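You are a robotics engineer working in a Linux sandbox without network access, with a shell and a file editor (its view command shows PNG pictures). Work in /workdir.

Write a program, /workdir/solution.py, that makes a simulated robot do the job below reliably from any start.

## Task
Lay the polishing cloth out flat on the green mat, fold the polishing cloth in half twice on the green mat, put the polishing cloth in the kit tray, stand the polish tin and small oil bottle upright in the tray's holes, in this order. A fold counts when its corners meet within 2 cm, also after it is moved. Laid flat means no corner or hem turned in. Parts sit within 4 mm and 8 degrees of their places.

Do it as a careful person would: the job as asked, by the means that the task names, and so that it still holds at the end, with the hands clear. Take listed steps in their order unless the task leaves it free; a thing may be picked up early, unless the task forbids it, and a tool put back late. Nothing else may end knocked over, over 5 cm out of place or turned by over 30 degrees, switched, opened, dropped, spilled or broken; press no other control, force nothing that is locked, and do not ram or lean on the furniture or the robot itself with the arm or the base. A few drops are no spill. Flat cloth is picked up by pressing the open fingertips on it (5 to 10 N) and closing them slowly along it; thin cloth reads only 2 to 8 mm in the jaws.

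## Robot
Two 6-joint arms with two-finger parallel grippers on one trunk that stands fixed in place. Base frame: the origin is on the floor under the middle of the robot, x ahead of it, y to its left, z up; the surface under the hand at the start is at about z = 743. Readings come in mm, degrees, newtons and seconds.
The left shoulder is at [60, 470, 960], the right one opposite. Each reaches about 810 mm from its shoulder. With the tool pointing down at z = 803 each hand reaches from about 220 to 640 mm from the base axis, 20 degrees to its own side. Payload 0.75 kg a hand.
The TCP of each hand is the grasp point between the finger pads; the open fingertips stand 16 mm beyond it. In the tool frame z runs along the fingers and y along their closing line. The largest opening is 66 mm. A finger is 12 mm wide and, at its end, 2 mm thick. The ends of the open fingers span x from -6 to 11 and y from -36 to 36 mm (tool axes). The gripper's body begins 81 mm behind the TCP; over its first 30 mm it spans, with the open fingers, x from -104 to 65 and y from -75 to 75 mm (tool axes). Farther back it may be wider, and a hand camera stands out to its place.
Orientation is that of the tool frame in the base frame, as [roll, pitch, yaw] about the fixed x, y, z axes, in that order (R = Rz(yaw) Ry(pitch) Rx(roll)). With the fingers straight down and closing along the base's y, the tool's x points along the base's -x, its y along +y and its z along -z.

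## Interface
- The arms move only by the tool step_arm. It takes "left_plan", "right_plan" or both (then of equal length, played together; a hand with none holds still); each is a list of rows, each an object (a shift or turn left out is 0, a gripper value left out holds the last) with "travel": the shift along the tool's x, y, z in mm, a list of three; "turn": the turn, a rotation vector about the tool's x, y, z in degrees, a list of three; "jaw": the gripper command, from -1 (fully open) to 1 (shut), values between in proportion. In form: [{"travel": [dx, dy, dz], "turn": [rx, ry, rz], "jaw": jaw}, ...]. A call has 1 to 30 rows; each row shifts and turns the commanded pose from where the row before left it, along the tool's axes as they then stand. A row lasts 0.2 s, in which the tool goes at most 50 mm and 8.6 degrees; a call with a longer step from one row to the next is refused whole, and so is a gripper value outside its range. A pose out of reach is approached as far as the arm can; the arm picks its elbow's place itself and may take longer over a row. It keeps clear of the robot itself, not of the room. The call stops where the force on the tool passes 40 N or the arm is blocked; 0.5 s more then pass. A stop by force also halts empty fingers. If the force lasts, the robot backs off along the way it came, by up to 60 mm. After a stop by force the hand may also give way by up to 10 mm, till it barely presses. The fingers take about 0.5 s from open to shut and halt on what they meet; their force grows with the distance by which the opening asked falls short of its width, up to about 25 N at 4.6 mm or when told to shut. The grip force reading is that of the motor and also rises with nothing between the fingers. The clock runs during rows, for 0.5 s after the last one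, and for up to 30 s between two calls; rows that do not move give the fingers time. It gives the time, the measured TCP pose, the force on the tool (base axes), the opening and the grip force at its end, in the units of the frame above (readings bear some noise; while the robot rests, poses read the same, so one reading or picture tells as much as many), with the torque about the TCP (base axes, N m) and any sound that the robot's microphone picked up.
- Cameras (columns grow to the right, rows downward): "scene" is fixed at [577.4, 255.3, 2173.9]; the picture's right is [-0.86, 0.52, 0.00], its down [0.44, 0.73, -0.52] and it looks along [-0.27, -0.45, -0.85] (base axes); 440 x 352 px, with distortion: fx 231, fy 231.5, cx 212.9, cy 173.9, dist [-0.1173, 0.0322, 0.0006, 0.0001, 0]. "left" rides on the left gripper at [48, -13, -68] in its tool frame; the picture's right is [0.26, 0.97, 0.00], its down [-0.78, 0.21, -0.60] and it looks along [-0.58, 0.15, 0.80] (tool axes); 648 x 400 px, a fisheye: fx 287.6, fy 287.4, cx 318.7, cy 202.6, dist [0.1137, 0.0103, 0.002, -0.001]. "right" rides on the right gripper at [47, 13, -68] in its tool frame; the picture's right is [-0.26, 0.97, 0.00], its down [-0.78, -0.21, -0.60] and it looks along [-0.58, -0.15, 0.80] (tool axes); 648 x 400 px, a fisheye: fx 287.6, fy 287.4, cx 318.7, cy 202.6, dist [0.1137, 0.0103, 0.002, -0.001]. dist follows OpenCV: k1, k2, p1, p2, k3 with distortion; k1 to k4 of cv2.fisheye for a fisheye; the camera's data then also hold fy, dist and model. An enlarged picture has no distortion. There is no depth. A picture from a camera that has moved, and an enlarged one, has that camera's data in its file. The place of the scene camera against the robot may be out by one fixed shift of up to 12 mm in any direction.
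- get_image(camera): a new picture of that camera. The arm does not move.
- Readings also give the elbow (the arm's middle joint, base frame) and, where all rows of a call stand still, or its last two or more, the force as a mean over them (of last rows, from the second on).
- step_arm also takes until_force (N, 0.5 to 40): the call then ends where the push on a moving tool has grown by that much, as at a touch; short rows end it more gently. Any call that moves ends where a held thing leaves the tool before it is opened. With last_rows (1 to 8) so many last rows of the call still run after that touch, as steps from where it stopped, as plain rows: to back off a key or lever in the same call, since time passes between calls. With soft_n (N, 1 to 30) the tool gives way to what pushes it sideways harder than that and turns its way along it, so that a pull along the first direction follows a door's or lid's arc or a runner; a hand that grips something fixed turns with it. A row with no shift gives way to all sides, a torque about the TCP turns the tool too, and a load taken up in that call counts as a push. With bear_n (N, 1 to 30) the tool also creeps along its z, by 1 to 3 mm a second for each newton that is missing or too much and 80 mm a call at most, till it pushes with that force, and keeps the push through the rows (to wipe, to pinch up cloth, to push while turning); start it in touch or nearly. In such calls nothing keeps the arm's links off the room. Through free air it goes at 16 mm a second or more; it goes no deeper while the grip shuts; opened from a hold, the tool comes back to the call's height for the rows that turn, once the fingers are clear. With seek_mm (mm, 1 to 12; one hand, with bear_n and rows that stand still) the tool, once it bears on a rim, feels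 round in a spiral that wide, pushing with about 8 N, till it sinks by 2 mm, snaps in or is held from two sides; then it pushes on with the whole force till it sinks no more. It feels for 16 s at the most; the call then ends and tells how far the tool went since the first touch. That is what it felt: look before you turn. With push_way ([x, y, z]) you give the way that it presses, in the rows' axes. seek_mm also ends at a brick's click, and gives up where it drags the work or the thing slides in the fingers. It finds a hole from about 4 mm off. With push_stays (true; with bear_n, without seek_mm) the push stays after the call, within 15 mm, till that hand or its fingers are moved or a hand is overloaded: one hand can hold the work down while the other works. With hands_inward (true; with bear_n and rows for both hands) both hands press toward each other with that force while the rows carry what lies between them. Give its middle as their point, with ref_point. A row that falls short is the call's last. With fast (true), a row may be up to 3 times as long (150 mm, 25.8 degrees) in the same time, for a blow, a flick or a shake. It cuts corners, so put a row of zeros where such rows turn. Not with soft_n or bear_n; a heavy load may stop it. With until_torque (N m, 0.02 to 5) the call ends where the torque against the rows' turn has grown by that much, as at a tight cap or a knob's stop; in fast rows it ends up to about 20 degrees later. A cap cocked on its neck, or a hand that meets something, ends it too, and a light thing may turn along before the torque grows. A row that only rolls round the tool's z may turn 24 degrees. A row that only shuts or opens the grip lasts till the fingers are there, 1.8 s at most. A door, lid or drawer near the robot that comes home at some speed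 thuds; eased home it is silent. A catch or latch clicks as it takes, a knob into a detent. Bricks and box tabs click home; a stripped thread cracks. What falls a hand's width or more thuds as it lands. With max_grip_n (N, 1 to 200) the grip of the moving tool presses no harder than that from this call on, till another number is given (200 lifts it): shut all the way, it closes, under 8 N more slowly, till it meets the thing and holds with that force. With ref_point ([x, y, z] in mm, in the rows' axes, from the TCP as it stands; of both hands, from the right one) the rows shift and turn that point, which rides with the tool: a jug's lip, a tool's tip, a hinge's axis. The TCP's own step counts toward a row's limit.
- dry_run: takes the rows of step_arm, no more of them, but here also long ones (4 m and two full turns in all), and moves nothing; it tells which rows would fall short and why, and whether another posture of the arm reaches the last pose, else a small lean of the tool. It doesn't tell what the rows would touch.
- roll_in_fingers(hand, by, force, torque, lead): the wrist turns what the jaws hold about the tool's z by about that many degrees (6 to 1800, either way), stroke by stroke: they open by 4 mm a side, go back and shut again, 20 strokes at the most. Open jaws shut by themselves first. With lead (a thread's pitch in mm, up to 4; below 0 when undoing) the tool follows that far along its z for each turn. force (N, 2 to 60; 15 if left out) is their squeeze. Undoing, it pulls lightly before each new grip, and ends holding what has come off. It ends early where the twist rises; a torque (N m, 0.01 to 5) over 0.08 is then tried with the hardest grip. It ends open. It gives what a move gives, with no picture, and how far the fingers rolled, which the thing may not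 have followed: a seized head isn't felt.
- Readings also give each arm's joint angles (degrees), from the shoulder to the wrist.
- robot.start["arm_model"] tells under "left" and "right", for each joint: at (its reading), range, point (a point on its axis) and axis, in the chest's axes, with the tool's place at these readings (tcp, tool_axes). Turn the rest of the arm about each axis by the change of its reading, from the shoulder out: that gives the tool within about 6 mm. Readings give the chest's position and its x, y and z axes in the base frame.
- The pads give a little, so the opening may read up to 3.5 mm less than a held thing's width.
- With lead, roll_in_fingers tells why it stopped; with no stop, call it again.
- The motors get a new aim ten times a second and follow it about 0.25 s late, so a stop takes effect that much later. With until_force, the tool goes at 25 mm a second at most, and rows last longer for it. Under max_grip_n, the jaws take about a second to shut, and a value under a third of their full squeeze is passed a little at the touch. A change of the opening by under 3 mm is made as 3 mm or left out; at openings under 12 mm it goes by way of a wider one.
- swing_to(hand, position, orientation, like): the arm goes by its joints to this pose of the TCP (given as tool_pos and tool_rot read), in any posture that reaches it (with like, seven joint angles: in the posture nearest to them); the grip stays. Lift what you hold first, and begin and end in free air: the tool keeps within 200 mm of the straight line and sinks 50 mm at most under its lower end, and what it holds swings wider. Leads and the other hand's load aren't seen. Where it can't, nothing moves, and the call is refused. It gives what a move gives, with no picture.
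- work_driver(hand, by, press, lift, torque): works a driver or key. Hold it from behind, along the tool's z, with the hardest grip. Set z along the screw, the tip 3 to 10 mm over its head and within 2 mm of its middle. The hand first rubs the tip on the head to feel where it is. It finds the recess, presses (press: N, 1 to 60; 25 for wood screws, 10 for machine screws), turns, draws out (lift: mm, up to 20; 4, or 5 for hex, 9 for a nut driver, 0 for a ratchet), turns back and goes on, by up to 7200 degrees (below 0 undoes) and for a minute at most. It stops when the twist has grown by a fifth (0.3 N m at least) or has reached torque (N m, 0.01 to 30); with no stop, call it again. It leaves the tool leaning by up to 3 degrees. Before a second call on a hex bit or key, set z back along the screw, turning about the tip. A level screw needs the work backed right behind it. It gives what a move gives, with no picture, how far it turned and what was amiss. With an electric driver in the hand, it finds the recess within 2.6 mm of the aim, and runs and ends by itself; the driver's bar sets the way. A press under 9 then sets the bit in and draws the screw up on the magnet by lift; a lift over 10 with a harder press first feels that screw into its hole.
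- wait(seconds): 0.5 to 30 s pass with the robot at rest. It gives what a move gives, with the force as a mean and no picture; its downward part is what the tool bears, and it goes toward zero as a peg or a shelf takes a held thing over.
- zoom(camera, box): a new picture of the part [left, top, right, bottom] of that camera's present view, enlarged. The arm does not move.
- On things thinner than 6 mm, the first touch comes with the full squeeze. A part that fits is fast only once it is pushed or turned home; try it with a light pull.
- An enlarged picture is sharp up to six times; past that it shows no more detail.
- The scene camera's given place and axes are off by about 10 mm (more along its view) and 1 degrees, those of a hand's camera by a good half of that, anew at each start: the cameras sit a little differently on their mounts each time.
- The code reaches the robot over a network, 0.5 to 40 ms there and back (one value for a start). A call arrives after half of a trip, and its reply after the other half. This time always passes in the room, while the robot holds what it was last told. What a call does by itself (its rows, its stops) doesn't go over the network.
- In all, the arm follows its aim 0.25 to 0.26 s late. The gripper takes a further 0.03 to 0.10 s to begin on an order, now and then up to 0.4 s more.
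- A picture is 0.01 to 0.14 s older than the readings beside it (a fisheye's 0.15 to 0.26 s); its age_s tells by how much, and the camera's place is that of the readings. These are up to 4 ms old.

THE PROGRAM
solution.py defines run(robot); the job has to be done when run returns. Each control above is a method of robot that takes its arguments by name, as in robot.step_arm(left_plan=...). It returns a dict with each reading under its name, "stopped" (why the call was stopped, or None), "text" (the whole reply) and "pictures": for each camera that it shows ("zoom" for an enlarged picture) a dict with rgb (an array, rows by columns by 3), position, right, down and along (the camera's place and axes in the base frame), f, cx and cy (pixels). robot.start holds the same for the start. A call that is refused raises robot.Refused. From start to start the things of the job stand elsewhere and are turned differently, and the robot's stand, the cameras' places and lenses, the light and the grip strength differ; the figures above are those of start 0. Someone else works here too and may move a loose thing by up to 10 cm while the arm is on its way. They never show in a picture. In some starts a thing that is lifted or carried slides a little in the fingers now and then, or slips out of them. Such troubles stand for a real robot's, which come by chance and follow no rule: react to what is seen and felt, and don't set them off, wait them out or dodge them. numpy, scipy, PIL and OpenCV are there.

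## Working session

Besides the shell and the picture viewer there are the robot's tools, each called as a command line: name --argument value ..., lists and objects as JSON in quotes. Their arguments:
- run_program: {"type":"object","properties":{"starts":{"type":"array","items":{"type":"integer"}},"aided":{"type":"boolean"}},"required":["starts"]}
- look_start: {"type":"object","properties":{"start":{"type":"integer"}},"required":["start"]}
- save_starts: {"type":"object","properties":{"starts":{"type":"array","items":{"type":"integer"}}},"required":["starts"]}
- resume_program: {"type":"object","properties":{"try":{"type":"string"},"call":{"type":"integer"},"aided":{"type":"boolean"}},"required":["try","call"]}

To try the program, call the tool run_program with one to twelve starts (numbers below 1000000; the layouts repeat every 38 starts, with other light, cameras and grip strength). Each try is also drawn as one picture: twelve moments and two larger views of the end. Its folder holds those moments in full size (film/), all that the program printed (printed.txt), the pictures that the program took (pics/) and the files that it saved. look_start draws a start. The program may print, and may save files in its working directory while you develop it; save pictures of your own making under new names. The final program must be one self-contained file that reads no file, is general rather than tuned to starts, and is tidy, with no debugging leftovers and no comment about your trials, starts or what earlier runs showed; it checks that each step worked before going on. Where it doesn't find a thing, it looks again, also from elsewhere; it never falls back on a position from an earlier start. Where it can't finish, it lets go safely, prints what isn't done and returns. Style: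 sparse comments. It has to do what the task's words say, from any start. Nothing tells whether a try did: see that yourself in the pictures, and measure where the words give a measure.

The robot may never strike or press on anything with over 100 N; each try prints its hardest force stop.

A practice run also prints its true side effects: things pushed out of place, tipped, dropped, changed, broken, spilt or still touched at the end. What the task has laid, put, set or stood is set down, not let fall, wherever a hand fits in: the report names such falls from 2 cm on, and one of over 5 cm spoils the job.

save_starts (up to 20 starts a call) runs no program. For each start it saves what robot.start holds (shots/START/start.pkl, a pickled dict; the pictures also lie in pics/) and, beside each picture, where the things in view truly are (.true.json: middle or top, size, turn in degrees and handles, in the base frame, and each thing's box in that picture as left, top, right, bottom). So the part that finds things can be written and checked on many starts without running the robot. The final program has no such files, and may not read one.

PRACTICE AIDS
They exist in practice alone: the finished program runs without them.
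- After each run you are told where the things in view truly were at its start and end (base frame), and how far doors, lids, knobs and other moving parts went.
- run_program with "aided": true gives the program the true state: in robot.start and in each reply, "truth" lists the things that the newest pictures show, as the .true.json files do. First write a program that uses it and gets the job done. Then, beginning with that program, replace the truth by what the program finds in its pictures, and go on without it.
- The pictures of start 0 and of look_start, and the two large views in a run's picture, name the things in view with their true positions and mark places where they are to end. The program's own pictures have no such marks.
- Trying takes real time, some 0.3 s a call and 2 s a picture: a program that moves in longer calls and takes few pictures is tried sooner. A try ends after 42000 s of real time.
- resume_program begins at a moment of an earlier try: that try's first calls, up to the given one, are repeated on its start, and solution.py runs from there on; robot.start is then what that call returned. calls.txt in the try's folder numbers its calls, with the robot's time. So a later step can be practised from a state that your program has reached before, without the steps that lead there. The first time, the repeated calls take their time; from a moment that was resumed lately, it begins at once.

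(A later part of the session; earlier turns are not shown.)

```bash
cd /workdir && ls && wc -l src/*.py && cat build.sh exp.sh && cat src/f_cloth.py
```

```text
__pycache__
build.sh
dev
exp.sh
mont.py
old
pics
runs
shots
solution.py
src
start0
summ.py
   152 src/a_geometry.py
   187 src/b_arm.py
   172 src/c_view.py
   372 src/d_rig.py
   238 src/e_clothsight.py
   526 src/f_cloth.py
   113 src/g_kitsight.py
   178 src/h_kit.py
    39 src/i_job.py
  1977 total
#!/bin/bash
# joins the parts into dev/full.py
cd /workdir
python3 - <<'P'
import glob
open('dev/full.py','w').write('\n\n'.join(open(f).read() for f in sorted(glob.glob('src/*.py'))))
P
python3 -m py_compile dev/full.py
#!/bin/bash
# exp.sh file: solution.py = parts + hooks + experiment
cd /workdir; ./build.sh && cat dev/full.py dev/hook.py $1 > solution.py && python3 -m py_compile solution.py
# ---------------------------------------------------------------- handling the cloth

# a pinch: how far its middle lies inside the edge, the jaws' gap, and the force on the mat
Bite = collections.namedtuple("Bite", "depth gap press")
HEM = Bite(2.5, 20.0, 7.0)
TOP_LAYER = Bite(20.0, 30.0, 4.0)
FIRST_CREASE = Bite(13.0, 30.0, 3.5)
SECOND_CREASE = Bite(16.0, 30.0, 14.0)
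ALL_LAYERS = Bite(3.0, 32.0, 4.0)
# a fold: the bearing from the lower half to the upper, the hands' tilts and pinch, how far the cloth hangs below
# them, the place and bearing with which it ends, the sides where corners meet, and the length that its bend takes up
Fold = collections.namedtuple("Fold", "lengthwise tilts bite hang centre turn sides bend pitch leeway")


def bar_poses(rows, grips):
    """Poses of hands that hold the ends of a line; rows: x, y, z, bearing, length, pitch."""
    rows = np.reshape(rows, (-1, 6))
    turns = rot_z(rows[:, 3]) @ turn_about(0, rows[:, 5])
    return {hand: frame(rows[:, :3] + SIDE[hand] * rows[:, 4:5] / 2 * turns[:, :, 0], turns @ grips[hand])
            for hand in HANDS}


class ClothWork:
    """Looks at the cloth, spreads it, folds it and packs it."""

    TRIES = 16
    # how far the hands lean when they draw the cloth along, with the fingertips leading
    PITCH = -35
    # how far the hand rolls to get one finger under the folded cloth
    ROLL = 35
    # how far from a corner its hem is pinched
    EAR = 28.0
    # the skew left in the open cloth, since the bottom layer falls back a little in the second fold
    BIAS = 4.0
    # the way of a crease that is laid down with all layers trailing taut: distance to go and height, in hangs
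    DESCENT = [(1.57, 1.22), (1.55, 1.02), (1.15, 0.89), (0.87, 0.79), (0.48, 0.55), (0.23, 0.34), (0.07, 0.14), (0, 0)]

    def __init__(self, rig):
        self.rig = rig
        self.arms = rig.arms
        self.extent = box_of((0, 0), MAT_HALF - 40)
        self.side = 1 if rig.front[1] > 0 else -1
        self.place = self.best_place()
        strip = np.clip(rig.front + [-5, -42 * self.side], [100, 175] - MAT_HALF, MAT_HALF - [100, 175])
        self.folds = (Fold(0, (6, -6), FIRST_CREASE, 150, strip, 0, (1, -1), 4, -35, 4),
                      Fold(90 * self.side, 27 * self.side + np.array([15, -15]), SECOND_CREASE, 135,
                           rig.front + [10, -35 * self.side], 20 * self.side, (self.side,), 14, -35, 0))
        self.bite = HEM

    def survey(self):
        """The cloth as both hands see it."""
        rig = self.rig
        for spare in (2, 1, 0):
            poses = {hand: arm.home for hand, arm in self.arms.items()}
            for hand in ("right", "left", "right"):
                pose = rig.lookout(hand, self.extent, partner=poses[OTHER[hand]])
                poses[hand] = poses[hand] if pose is None else pose
            rig.swing(poses, dict.fromkeys(HANDS, FULL_GAP))
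            views = {hand: rig.look(hand) for hand in HANDS}
            centre = self.extent.mean(0)
            sheets = {hand: ClothMap(view, centre) for hand, view in views.items()}
            if min(sheet.area for sheet in sheets.values()) < 3000:
                self.extent = box_of(centre / 2, MAT_HALF + 60)
                continue
            aimed, self.extent = self.extent, hull_of(Patch(list(sheets.values())).ring, 15)
            missed = max(rig.hidden(hand, poses[hand][None], self.extent, self.arms[OTHER[hand]].goal) for hand in HANDS)
            if missed == 0 or norm(hull_of(aimed, 0) - self.extent).mean() < 25 or not spare:
                return Patch([ClothMap(rig.zoom(hand, views[hand], hull_of(sheet.points(), 25)), centre)
                              for hand, sheet in sheets.items()])
        raise Failure("the polishing cloth was not found")

    def pinch_options(self, hand, point, inward, turn=0.0, tilt=None, roll=1.5):
        """The poses for a pinch at a point with the jaws closing along inward, and their costs.

        The wrist is to have room for a turn afterwards. With a tilt asked for, the jaws keep square to the edge.
        The roll raises the inner finger."""
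        arm, yaw = self.arms[hand], bearing(inward) - 90
        skew, leeway = (30, 45) if tilt is None else (0, 15)
        flips, skews, tilts = (a.ravel() for a in np.meshgrid([1, -1], np.arange(-skew, skew + 1, 10), np.arange(-42, 43, 6)))
        yaws = yaw + 90 * (1 - flips) + skews
        points = point + 4 * np.sign(tilts)[:, None] * heading(yaws)
        poses = frame(np.c_[points, 1 + 6 * np.abs(np.sin(np.radians(tilts)))],
                      rot_vec(at(roll * heading(yaw), 0)) @ rot_z(yaws) @ rot_y(180 - tilts))
        twists = wrap(yaws - arm.outward(point)) + np.c_[[0, turn + arm.outward(point) + SIDE[hand] * 55]]
        spare = arm.high[1] - arm.solve(poses)[:, 1]
        costs = ((flips * tilts - (tilt or 0)) / leeway) ** 2 + (skews / 35) ** 2 + ((twists / 160) ** 8).sum(0)
        costs += (np.maximum(12 - spare, 0) / 16) ** 2
        ok = self.rig.clear_above(hand, poses) & (spare > 1.5)
        return poses[ok], costs[ok]

    def best_option(self, aims):
        """The cost and the poses of the best pinch by one hand or both; no poses if there is none."""
        poses, costs = zip(*(self.pinch_options(hand, *aim) for hand, aim in aims.items()))
        total = sum(np.ix_(*costs))
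        picks = np.unravel_index(np.argsort(total, None)[:3000], total.shape)
        ok = np.ones(len(picks[0]), bool)
        if len(aims) == 2:
            ok = self.rig.apart({hand: self.arms[hand].solve(T)[i] for hand, T, i in zip(aims, poses, picks)}) > 10
        if not ok.any():
            return np.inf, None
        best = tuple(i[np.argmax(ok)] for i in picks)
        return total[best], {hand: T[i] for hand, T, i in zip(aims, poses, best)}

    def pinch(self, poses, edges, ways, bite):
        """Presses the open fingertips on hems and closes them, so that each hand holds some cloth.

        Each hand has a point of its edge and the way inward, or a corner and also the way along the hem.
        A hand that fails tries again with a deeper bite."""
        rig, empty, gap = self.rig, dict(poses), bite.gap

        def above(height):
            return {hand: shifted(T, height * UP) for hand, T in empty.items()}

        rig.withdraw([hand for hand in HANDS if hand not in poses])
        rig.swing(above(65), dict.fromkeys(poses, gap))
        for deeper, roll in ((0, 0), (1, 3), (3, -3), (5, 1)):
            gap += deeper
            for hand, pose in empty.items():
                edge, inward = self.find_edge(hand, edges[hand], ways[hand]), ways[hand][0]
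                options = frame(pose[:3, 3] + at(edge - edges[hand] + deeper / 2 * inward, 0),
                                rot_vec(at(-roll * perp(inward), 0)) @ pose[:3, :3] @ rot_y([0, 4, -4, 8, -8]))
                margins = self.arms[hand].margin(shifted(options, at(4 * inward, 0)))
                if margins.max() < -1:
                    raise Failure("a hem was out of reach")
                empty[hand], edges[hand] = options[np.argmax(np.minimum(margins, 2))], edge
            rig.move(above(16), 70, dict.fromkeys(empty, gap), rest=1, close=True)
            rig.trim(empty)
            if bite is SECOND_CREASE and len(empty) == 2:
                # the lower layer follows the fingers only once a ridge from the first crease has bent it
                near = HANDS[int(self.side < 0)]
                self.scoop({near: empty[near]}, ways, gap, bite.press)
            self.scoop(empty, ways, gap, bite.press)
            empty = {hand: T for hand, T in empty.items() if self.arms[hand].gap < 0.9}
            if not empty:
                break
            rig.move({hand: shifted(self.arms[hand].target, -12 * UP) for hand in empty}, 50, close=True)
            rig.jaws(empty, [14, gap])
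            rig.move({hand: [above(12)[hand], above(55)[hand]] for hand in empty}, 80, close=True)
        if empty or not self.holding(poses):
            raise Failure("the fingers did not take the cloth")

    def scoop(self, poses, ways, gap, press):
        """Closes the jaws on the mat and lifts the hands a little; across an edge the inner finger all but stands still."""
        rig, share = self.rig, np.arange(1, 13) / 12
        strides = {hand: gap * T[:3, 1] * [0.4, 0.4, 0.5] * np.round(T[:2, 1] @ ways[hand][0]) for hand, T in poses.items()}
        rig.move(poses, 30, close=True)
        rig.bear(poses, press)
        if np.any(list(strides.values())):
            rig.follow({hand: self.arms[hand].solve(np.array([shifted(T, k * strides[hand]) for k in share]))
                        for hand, T in poses.items()}, dict.fromkeys(poses, gap * (1 - share[1::2].repeat(2))), press)
        rig.jaws(poses, [0] * 4, [press, press, press, 0])
        rig.move({hand: shifted(T, strides[hand] + 20 * UP) for hand, T in poses.items()}, 60, close=True)

    def rub(self, ways, gaps):
        """Presses the fingertips on the cloth and takes them through these poses and gaps."""
        rig = self.rig

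        def above(height, row=0):
            return {hand: shifted(way[row], height * UP) for hand, way in ways.items()}

        rig.swing(above(50), dict.fromkeys(ways, gaps[0]))
        rig.move(above(16), 70, rest=1, close=True)
        rig.trim(ways)
        rig.move(above(0), 30, close=True)
        rig.bear(ways, 5)
        rig.follow({hand: self.arms[hand].solve(way) for hand, way in ways.items()}, dict.fromkeys(ways, gaps), 5)
        rig.move(above(50, -1), 70, close=True)

    def stroke(self, poses, ends, inwards):
        """Pins the cloth with the inner fingertips, smooths it out with the outer ones, and presses these on the ends."""
        ways, gaps, rolls = {}, np.r_[10:65:6, 64, 64, 64, 64], np.r_[8:3.2:10j, 3.2, 0.5, 0.5, 0.5]
        for hand, T in poses.items():
            sense = np.sign(T[:2, 1] @ inwards[hand])
            turns = rot_vec(np.outer(sense * rolls, at(perp(T[:2, 1]), 0))) @ T[:3, :3]
            pin = at(ends[hand] + sense * (gaps[-1] + 7) * T[:2, 1], T[2, 3])
            ways[hand] = frame(pin - sense * 0.55 * gaps[:, None] * turns[:, :, 1], turns)
        self.rub(ways, gaps)

    def stretch(self, patch):
        """Draws the ends of the open cloth's shorter diagonal apart, and toward their places on the mat."""
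        skew = patch.skew + self.BIAS * self.side
        corners = dict(zip(HANDS, sorted(patch.corners[int(skew > 0)::2], key=lambda corner: -corner[1])))
        gain, aims, slides = abs(skew) / 2 + 4.3, {}, {}
        limit = 30 * (self.misfits(patch)[1] > 0.7)
        for hand, corner in corners.items():
            half = (corner - corners[OTHER[hand]]) / 2
            slides[hand] = np.clip(self.place + norm(half) * unit(np.sign(half)) - corner, -limit, limit) + gain * unit(half)
            aims[hand] = corner - 45 * unit(half) + slides[hand] / 2, perp(unit(half))
        _, poses = self.best_option(aims)
        if poses:
            self.rub({hand: np.array([shifted(T, at(share * slides[hand], 0)) for share in np.r_[-0.5:0.5:7j, 0.5]])
                      for hand, T in poses.items()}, np.full(8, 20))

    def smooth(self, corners, ways):
        """Strokes out the kinks that pinches leave beside corners."""
        for ear, slant in ((self.EAR, 0), (7, 0.6)):
            ends = {hand: corners[hand] + ear * ways[hand][1] for hand in corners}
            inwards = {hand: unit([1, slant] @ ways[hand]) for hand in corners}
            _, poses = self.best_option({hand: (ends[hand] + 56 * inwards[hand], inwards[hand]) for hand in corners})
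            if poses:
                self.stroke(poses, ends, inwards)

    def find_edge(self, hand, guess, ways):
        """The hem or corner below a hand, where its own camera shows it; else the guess."""
        sheet = ClothMap(self.rig.look(hand), guess)
        corner = sheet.corner(guess, ways, 20) if len(ways) == 2 else None
        guess = guess if corner is None else corner
        return guess + (sheet.border(guess + 24 * sum(ways[1:]), ways[0], 20) or 0) * ways[0]

    def holding(self, hands=HANDS):
        return all(0.3 < self.arms[hand].gap < 15 for hand in hands)

    def carry(self, ways, speed, ease=True):
        """Takes the hands, with the cloth in them, along their ideal ways."""
        poses = self.rig.steer(ways)
        for _ in range(5):
            stop = self.rig.move(poses, speed, ease=ease)
            # the robot also reports a loss where cloth merely settles in the jaws
            if "left the tool" not in stop or not self.holding(ways):
                break
            done = np.argmin(sum(norm((T - self.arms[hand].pose)[:, :3, 3]) for hand, T in poses.items()))
            poses = {hand: T[done:] for hand, T in poses.items()}
        if stop or not self.holding(ways):
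            raise Failure("the cloth slipped, or an arm was stopped")

    def attempt(self, step, *arguments):
        """Runs a step and leaves the hands free, whatever comes of it; tells whether it worked."""
        try:
            step(*arguments)
            return True
        except Failure as failure:
            print("Trying again:", failure)
            return False
        finally:
            self.let_down()

    def let_down(self):
        """Draws what the hands still hold out on the mat, and frees them."""
        holders = [hand for hand in HANDS if self.holding([hand])]
        shut = [hand for hand in HANDS if hand not in holders and self.arms[hand].gap < 15]
        if shut:
            self.rig.jaws(shut, [HEM.gap])
        if holders:
            self.rig.withdraw([hand for hand in HANDS if hand not in holders])
            points = np.array([self.arms[hand].target[:3, 3] for hand in holders])
            middle = points.mean(0)
            end = self.place + [np.ptp(points[:, 0]) / 2 - 90, 170 * np.mean([SIDE[hand] for hand in holders])]
            shift = at((end - middle[:2]) * min(middle[2] / 250, 1), 15 - middle[2])
            with contextlib.suppress(Failure):
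                self.carry({hand: shifted(self.arms[hand].target, shift) for hand in holders}, 120)
            self.release(holders, -np.eye(2)[0] * (middle[2] > 50))
        if holders or shut:
            self.extent = box_of((0, 0), MAT_HALF - 40)
< truncated lines 289-304 >
...[hand] * (CLOTH / 2 - self.EAR)], heading(180))
                       for hand in HANDS for slack in (-4, 8)]
            return norm(place - wanted) / 100 + min(sum(costs.min(initial=5) for _, costs in options), 9)

        return min(np.clip(wanted, -free, free) + np.outer(np.arange(0, 90, 15), [0, -self.side]), key=cost)

    @property
    def bar(self):
        """The line between the hands, as a row for bar_poses."""
        left, right = (self.arms[hand].target[:3, 3] for hand in HANDS)
        return np.r_[(left + right) / 2, 90 + wrap(bearing(left - right) - 90), norm(left - right), 0]

    def hem_holds(self, views, shunned, flip):
        """Stretches of hem to take at both ends, the best first: their sense, the hands' holds, and their length.

        With flip, the cloth is to come down on its other face."""
        choices = []
        for spots in views:
            first, last, length, worth = spots.runs()
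            ease = {hand: spots.fresh(shunned) * np.interp(norm(spots.points - arm.root), [590, 660, 715], [1, 0.85, 0])
                    for hand, arm in self.arms.items()}
            for sense, ends in ((1, (first, last)), (-1, (last, first)))[int(flip):]:
                turns = wrap(90 - bearing(spots.points[ends[0]] - spots.points[ends[1]]))
                score = worth * ease["left"][ends[0]] * ease["right"][ends[1]] * np.interp(np.abs(turns), [0, 95, 120], [1, 0.85, 0])
                for _ in range(5):
                    k = np.argmax(score)
                    holds = {hand: spots.hold(i[k], sense * SIDE[hand]) for hand, i in zip(HANDS, ends)}
                    choices.append((score[k], sense, holds, length[k]))
                    score = score * (np.abs(first - first[k]) + np.abs(last - last[k]) > 8)
        return [choice[1:] for choice in sorted(choices, key=lambda choice: -choice[0]) if choice[0] > 0.02]

    def hem_pinch(self, choices, bite):
        """The pinch of the first stretch of hem that is within reach, how the hands sit on it, and its length."""
        for sense, holds, length in choices:
            edges, ways = ({hand: hold[k] for hand, hold in holds.items()} for k in (0, 1))
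            yaws = {hand: bearing(sense * perp(ways[hand][0])) for hand in HANDS}
            cost, poses = self.best_option({
                hand: (edges[hand] + [bite.depth, self.EAR][:len(ways[hand])] @ ways[hand], ways[hand][0], wrap(90 - yaw))
                for hand, yaw in yaws.items()})
            if cost < 2.5:
                return (poses, edges, ways, bite), {hand: rot_z(-yaws[hand]) @ T[:3, :3] for hand, T in poses.items()}, length
        return None

    def lay_out(self, pinch, grips, length):
        """Hangs the cloth by a hem, draws that taut, and lays the cloth down toward the robot."""
        self.pinch(*pinch)
        end = self.place - [CLOTH / 2 - 16, 0]
        first, span = self.bar, max(min(length, 270) - 20, self.bar[4] - 10)
        aside = max(abs(end[1] - arm.root[1]) for arm in self.arms.values()) - span / 2
        reach = np.sqrt(np.interp(span, [120, 250], [720, 755]) ** 2 - aside ** 2)
        start = np.array([min(end[0] + 410, self.arms["left"].root[0] + reach), end[1]])
        top = np.r_[start, CLOTH + 35, 90, span, 0]
        share = np.linspace(0, 1, 9)[1:, None] ** [1.8, 1, 0.7, 1, 1, 1]
        self.carry(bar_poses(first + share * (top - first), grips), 150)
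        taut = span
        while span < taut + 10 and span < 400:
            span += 22
            self.carry(bar_poses([*top[:4], span, 0], grips), 60, False)
            taut = norm((self.arms["left"].pose - self.arms["right"].pose)[:3, 3])
        hang = np.hypot(CLOTH, CLOTH - min(taut + 20, CLOTH)) + max(taut - CLOTH, 0) / 2
        way = [(start[0] - 5, min(hang + 5, top[2]), 0), (start[0] - 100, hang - 45, 0), (end[0] + 55, 32, -35), (end[0], 11, -35)]
        self.carry(bar_poses([(x, end[1], z, 90, taut + 2, pitch) for x, z, pitch in way], grips), 110)
        self.release(HANDS, np.array([-1.0, 0.0]))
        self.extent = box_of(self.place, [CLOTH / 2 + 15] * 2)

    def corner_pinch(self, views, shunned):
        """The best pinch by one hand, at a corner if there is one."""
        choices = []
        for spots, (hand, arm) in itertools.product(views, self.arms.items()):
            score = (0.02 + spots.grade) * (0.3 + ndimage.maximum_filter1d(spots.corner, 11, mode="wrap"))
            score *= spots.fresh(shunned) * np.interp(norm(spots.points - arm.root), [400, 590, 700], [1, 0.9, 0])
            for i in np.argsort(-score)[:12:4]:
                _, poses = self.best_option({hand: (spots.points[i] + HEM.depth * spots.inward[i], spots.inward[i])})
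                if poses:
                    choices.append((score[i], hand, poses[hand], spots.points[i], spots.inward[[i]]))
        if not choices:
            raise Failure("the polishing cloth is out of reach")
        return max(choices, key=lambda choice: choice[0])[1:]

    def trail(self, hand, pose, edge, ways, bite):
        """Hangs the cloth from one hand and draws it out along the mat, to bring other hems to light."""
        arm = self.arms[hand]
        self.pinch({hand: pose}, {hand: edge}, {hand: ways}, bite)
        points = [at(edge, 250), at(arm.root + 700 * unit(self.place + [40, 0] - arm.root), 440),
                  at(self.place + [-90, SIDE[hand] * 150], 75)]
        self.carry({hand: [hand_pose(p, arm.outward(p)) for p in points]}, 150)

    def turn_out(self, patch):
        """Pushes up a corner that lies turned in."""
        k = np.argmax(patch.blunt)
        inward = unit(patch.centre - patch.corners[k])
        end = patch.corners[k] + (1.4 * patch.stray - 33) * inward
        hand = HANDS[int(inward[1] > 0)]
        _, poses = self.best_option({hand: (end + 36 * inward, inward)})
        if poses:
            self.rig.withdraw([OTHER[hand]])
            self.stroke(poses, {hand: end}, {hand: inward})

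    def neaten(self, patch):
        """Smooths the corners of the open cloth and pulls it square; returns it as it then lies."""
        if patch.stray > 22:
            self.attempt(self.turn_out, patch)
        for way in (heading(0), heading(180)):
            self.attempt(self.smooth, *patch.hem_ends(way))
        for _ in range(5):
            if max(self.misfits(patch)) > 1:
                self.attempt(self.stretch, patch)
            patch = self.survey()
            if max(self.misfits(patch)) < 1 or patch.unevenness > 1.5:
                break
        return patch

    def misfits(self, patch):
        """Two numbers that are below 1 if the open cloth lies square, and in its place."""
        return abs(patch.skew + self.BIAS * self.side) / 4.5, (np.abs(patch.corners - self.place).max() - CLOTH / 2) / 24

    def spread(self):
        """Works the cloth till it lies flat on the mat."""
        shunned, areas = [], []
        for attempt in range(self.TRIES):
            patch = self.survey()
            is_open = patch.area > 0.93 * CLOTH ** 2 and patch.unevenness < 4.5
            if is_open and patch.blunt.max() < max(patch.stray, 12) and not patch.turned_under:
                patch = self.neaten(patch)
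            flat = patch.unevenness < min(1 + 0.06 * attempt, 1.3)
            if flat and (np.abs(patch.ring) < MAT_HALF + 3).all():
                return patch
            views = [Spots(*patch.sheets), Spots(*patch.sheets[::-1])]
            choices = self.hem_holds(views, shunned, False)
            if patch.turned_under:
                corners, ways = patch.hem_ends(heading(0))
                choices.insert(0, (-1, {hand: (corners[hand], ways[hand]) for hand in HANDS}, CLOTH - 2 * self.EAR))
            elif is_open and not flat:
                choices = self.hem_holds(views, shunned, True) + choices
            areas.append(patch.area / CLOTH ** 2)
            stuck = len(areas) > 2 and max(areas[-2:]) < min(areas[-3] + 0.04, 0.75)
            plan = None if stuck else self.hem_pinch(choices, self.bite)
            if plan is None:
                plan = self.corner_pinch(views, shunned)
                self.attempt(self.trail, *plan, HEM)
                areas, shunned = [], [*shunned, plan[2]]
            elif self.attempt(self.lay_out, *plan):
                shunned = []
            else:
                areas, shunned = [], [*shunned, *plan[0][1].values()]
            self.bite = HEM
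        raise Failure("the polishing cloth could not be laid flat")

    def take_crease(self, patch, fold):
        """Pinches the cloth at both ends of the crease to be; returns how the hands sit on it."""
        side = np.argmax(patch.inward @ heading(fold.lengthwise))
        lengthwise = perp(unit(patch.inward[side - 1] - patch.inward[side - 3]))
        edges, ways = ({hand: values[side - 2 + SIDE[hand]] for hand in HANDS}
                       for values in (patch.middles, patch.inward[:, None]))
        _, poses = self.best_option({hand: (edges[hand] + fold.bite.depth * ways[hand][0], lengthwise, fold.turn - fold.lengthwise, tilt, 0)
                                     for hand, tilt in zip(HANDS, fold.tilts)})
        if not poses:
            raise Failure("the middle of the cloth is out of reach")
        self.pinch(poses, edges, ways, fold.bite)
        if fold.bite is SECOND_CREASE:
            self.deepen()
        return {hand: rot_z(-self.bar[3]) @ T[:3, :3] for hand, T in poses.items()}

    def deepen(self):
        """Draws the pinched crease up into a fin and takes that lower down, lightly, so that it keeps its inner layer."""
        poses = {hand: arm.target for hand, arm in self.arms.items()}
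        for rise, gaps in ((6, [14, 24, 24]), (-15, [4.5] * 3)):
            self.rig.move({hand: shifted(T, rise * UP) for hand, T in poses.items()}, 55, close=True)
            self.rig.jaws(HANDS, gaps)
        self.rig.move(poses, 60, close=True)

    def lay_fold(self, grips, fold):
        """Lifts the crease till the halves hang side by side, and lays them down; returns the cloth as it then lies."""
        first = self.bar
        rows = [(*fold.centre + (CLOTH / 4 + 3 + (short - 1) * fold.hang) * heading(fold.turn), 11 + rise * (fold.hang - 11),
                 90 + fold.turn, first[4] + 1, fold.pitch) for short, rise in self.DESCENT]
        for row in ((*first[:2], fold.hang + 35, *first[3:]), rows[0]):
            self.carry(bar_poses(row, grips), 90)
            self.rig.pause(1.0)
        self.carry(bar_poses(rows[1:], grips), 60)
        self.release(HANDS, -1.5 * heading(fold.turn))
        self.extent = box_of(fold.centre, np.abs(rot_z(fold.turn)[:2, :2]) @ [CLOTH / 4, first[4] / 2] + 30)
        self.bite = TOP_LAYER
        return self.survey()

    def fold_twice(self, patch, limit):
        """Folds the open cloth in half twice; returns it as it then lies."""
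        for fold in self.folds:
            patch = self.lay_fold(self.take_crease(patch, fold), fold)
            if patch.disorder(heading(fold.turn), fold.sides, fold.bend) > limit + fold.leeway:
                raise Failure("the corners of a fold did not meet")
        return patch

    def pack(self, patch, tray):
        """Draws the folded cloth by the middle of its last fold over the tray's rim into the well."""
        rig, well = self.rig, apply(tray, WELL)[:2]
        hand = rig.nearer(well)
        side = np.argmax(patch.inward[:, 0])
        edge, inward = patch.middles[side], patch.inward[side]
        _, poses = self.best_option({hand: (edge + ALL_LAYERS.depth * inward, inward, 90, 0, self.ROLL)})
        if not poses:
            raise Failure("the folded cloth is out of reach")
        pose = shifted(poses[hand], ALL_LAYERS.gap / 2 * abs(poses[hand][2, 1]) * UP)
        self.pinch({hand: pose}, {hand: edge}, {hand: inward[None]}, ALL_LAYERS)
        grip = rot_z(-bearing(-inward)) @ self.arms[hand].target[:3, :3]
        across = tray[:2, 1] * np.sign(tray[:2, 1] @ (well - patch.centre))
        bends = np.array([patch.centre, patch.centre - 70 * inward, well - 0.85 * norm(well - patch.centre) * across, well - 120 * across, well])
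        track = BPoly(bends[:, None], [0, 1])
        share = np.linspace(0, 1, 12)[1:]
        ahead = unit(track(share, 1))
        points = track(share) + (norm(edge - patch.centre) - 24) * ahead
        runs, marks = (points - points[-1]) @ across, [-450, -255, -175, -60, 0]
        heights = np.interp(runs, marks, [30, 57, 105, 100, TRAY_FLOOR + 16])
        # with the fingertips leading, the layers stay equally taut
        pitches = np.interp(runs, marks, [-15, *[self.PITCH] * 3, -15])
        with rig.touching("tray"):
            try:
                self.carry({hand: frame(np.c_[points, heights], rot_z(bearing(ahead)) @ rot_y(pitches) @ grip)}, 120)
            finally:
                self.release([hand], 0.4 * across)

    def in_tray(self, tray):
        """The cloth as it lies in the tray, or None."""
        well = apply(tray, WELL)
        hand = self.rig.nearer(well)
        self.rig.withdraw([OTHER[hand]])
        view = self.rig.inspect(hand, box_of(well, WELL_HALF))
        if view is None:
            raise Failure("the tray could not be looked into")
        sheet = ClothMap(view, well)
        return Patch([sheet]) if (outside_well(tray, sheet.points()) < 0).sum() > 3000 else None

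    def check_packed(self, tray, limit):
        """Makes sure that the cloth lies within the well and that its corners still meet."""
        patch, well, fold = self.in_tray(tray), apply(tray, WELL), self.folds[-1]
        if patch is None or outside_well(tray, patch.ring).max() > 5:
            raise Failure("the cloth did not come to lie in the tray")
        way = unit(fold.centre - well[:2])
        box = box_of(patch.open_corner(way, self.side)[0], [30, 30])
        views = [self.rig.inspect(self.rig.nearer(well), box, 28, turn) for turn in (-45, 45)]
        if None in views or Patch([*patch.sheets, *(ClothMap(view, well) for view in views)]).disorder(way, fold.sides) > limit + 1:
            raise Failure("the folds came apart on the way into the tray")

    def unpack(self, tray):
        """If the cloth lies in the tray, takes it out again by its top layer."""
        for share in (0.55, 0.3, 0.0, 0.7):
            patch = self.in_tray(tray)
            if patch is None:
                return
            corner = np.argmax(patch.hemmed + np.roll(patch.hemmed, 1))
            point = patch.centre + share * (patch.corners[corner] - patch.centre)
            inside = np.clip((apply(np.linalg.inv(tray), at(point, 0)) - WELL)[:2], 50 - WELL_HALF, WELL_HALF - 50)
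            point = apply(tray, WELL + at(inside, TRAY_FLOOR + 5))
            hand = self.rig.nearer(point)
            yaw = self.arms[hand].outward(point)
            with self.rig.touching("tray"):
                self.attempt(self.trail, hand, hand_pose(point, yaw), point[:2], heading([yaw + 90]), TOP_LAYER)
            self.bite = HEM
```

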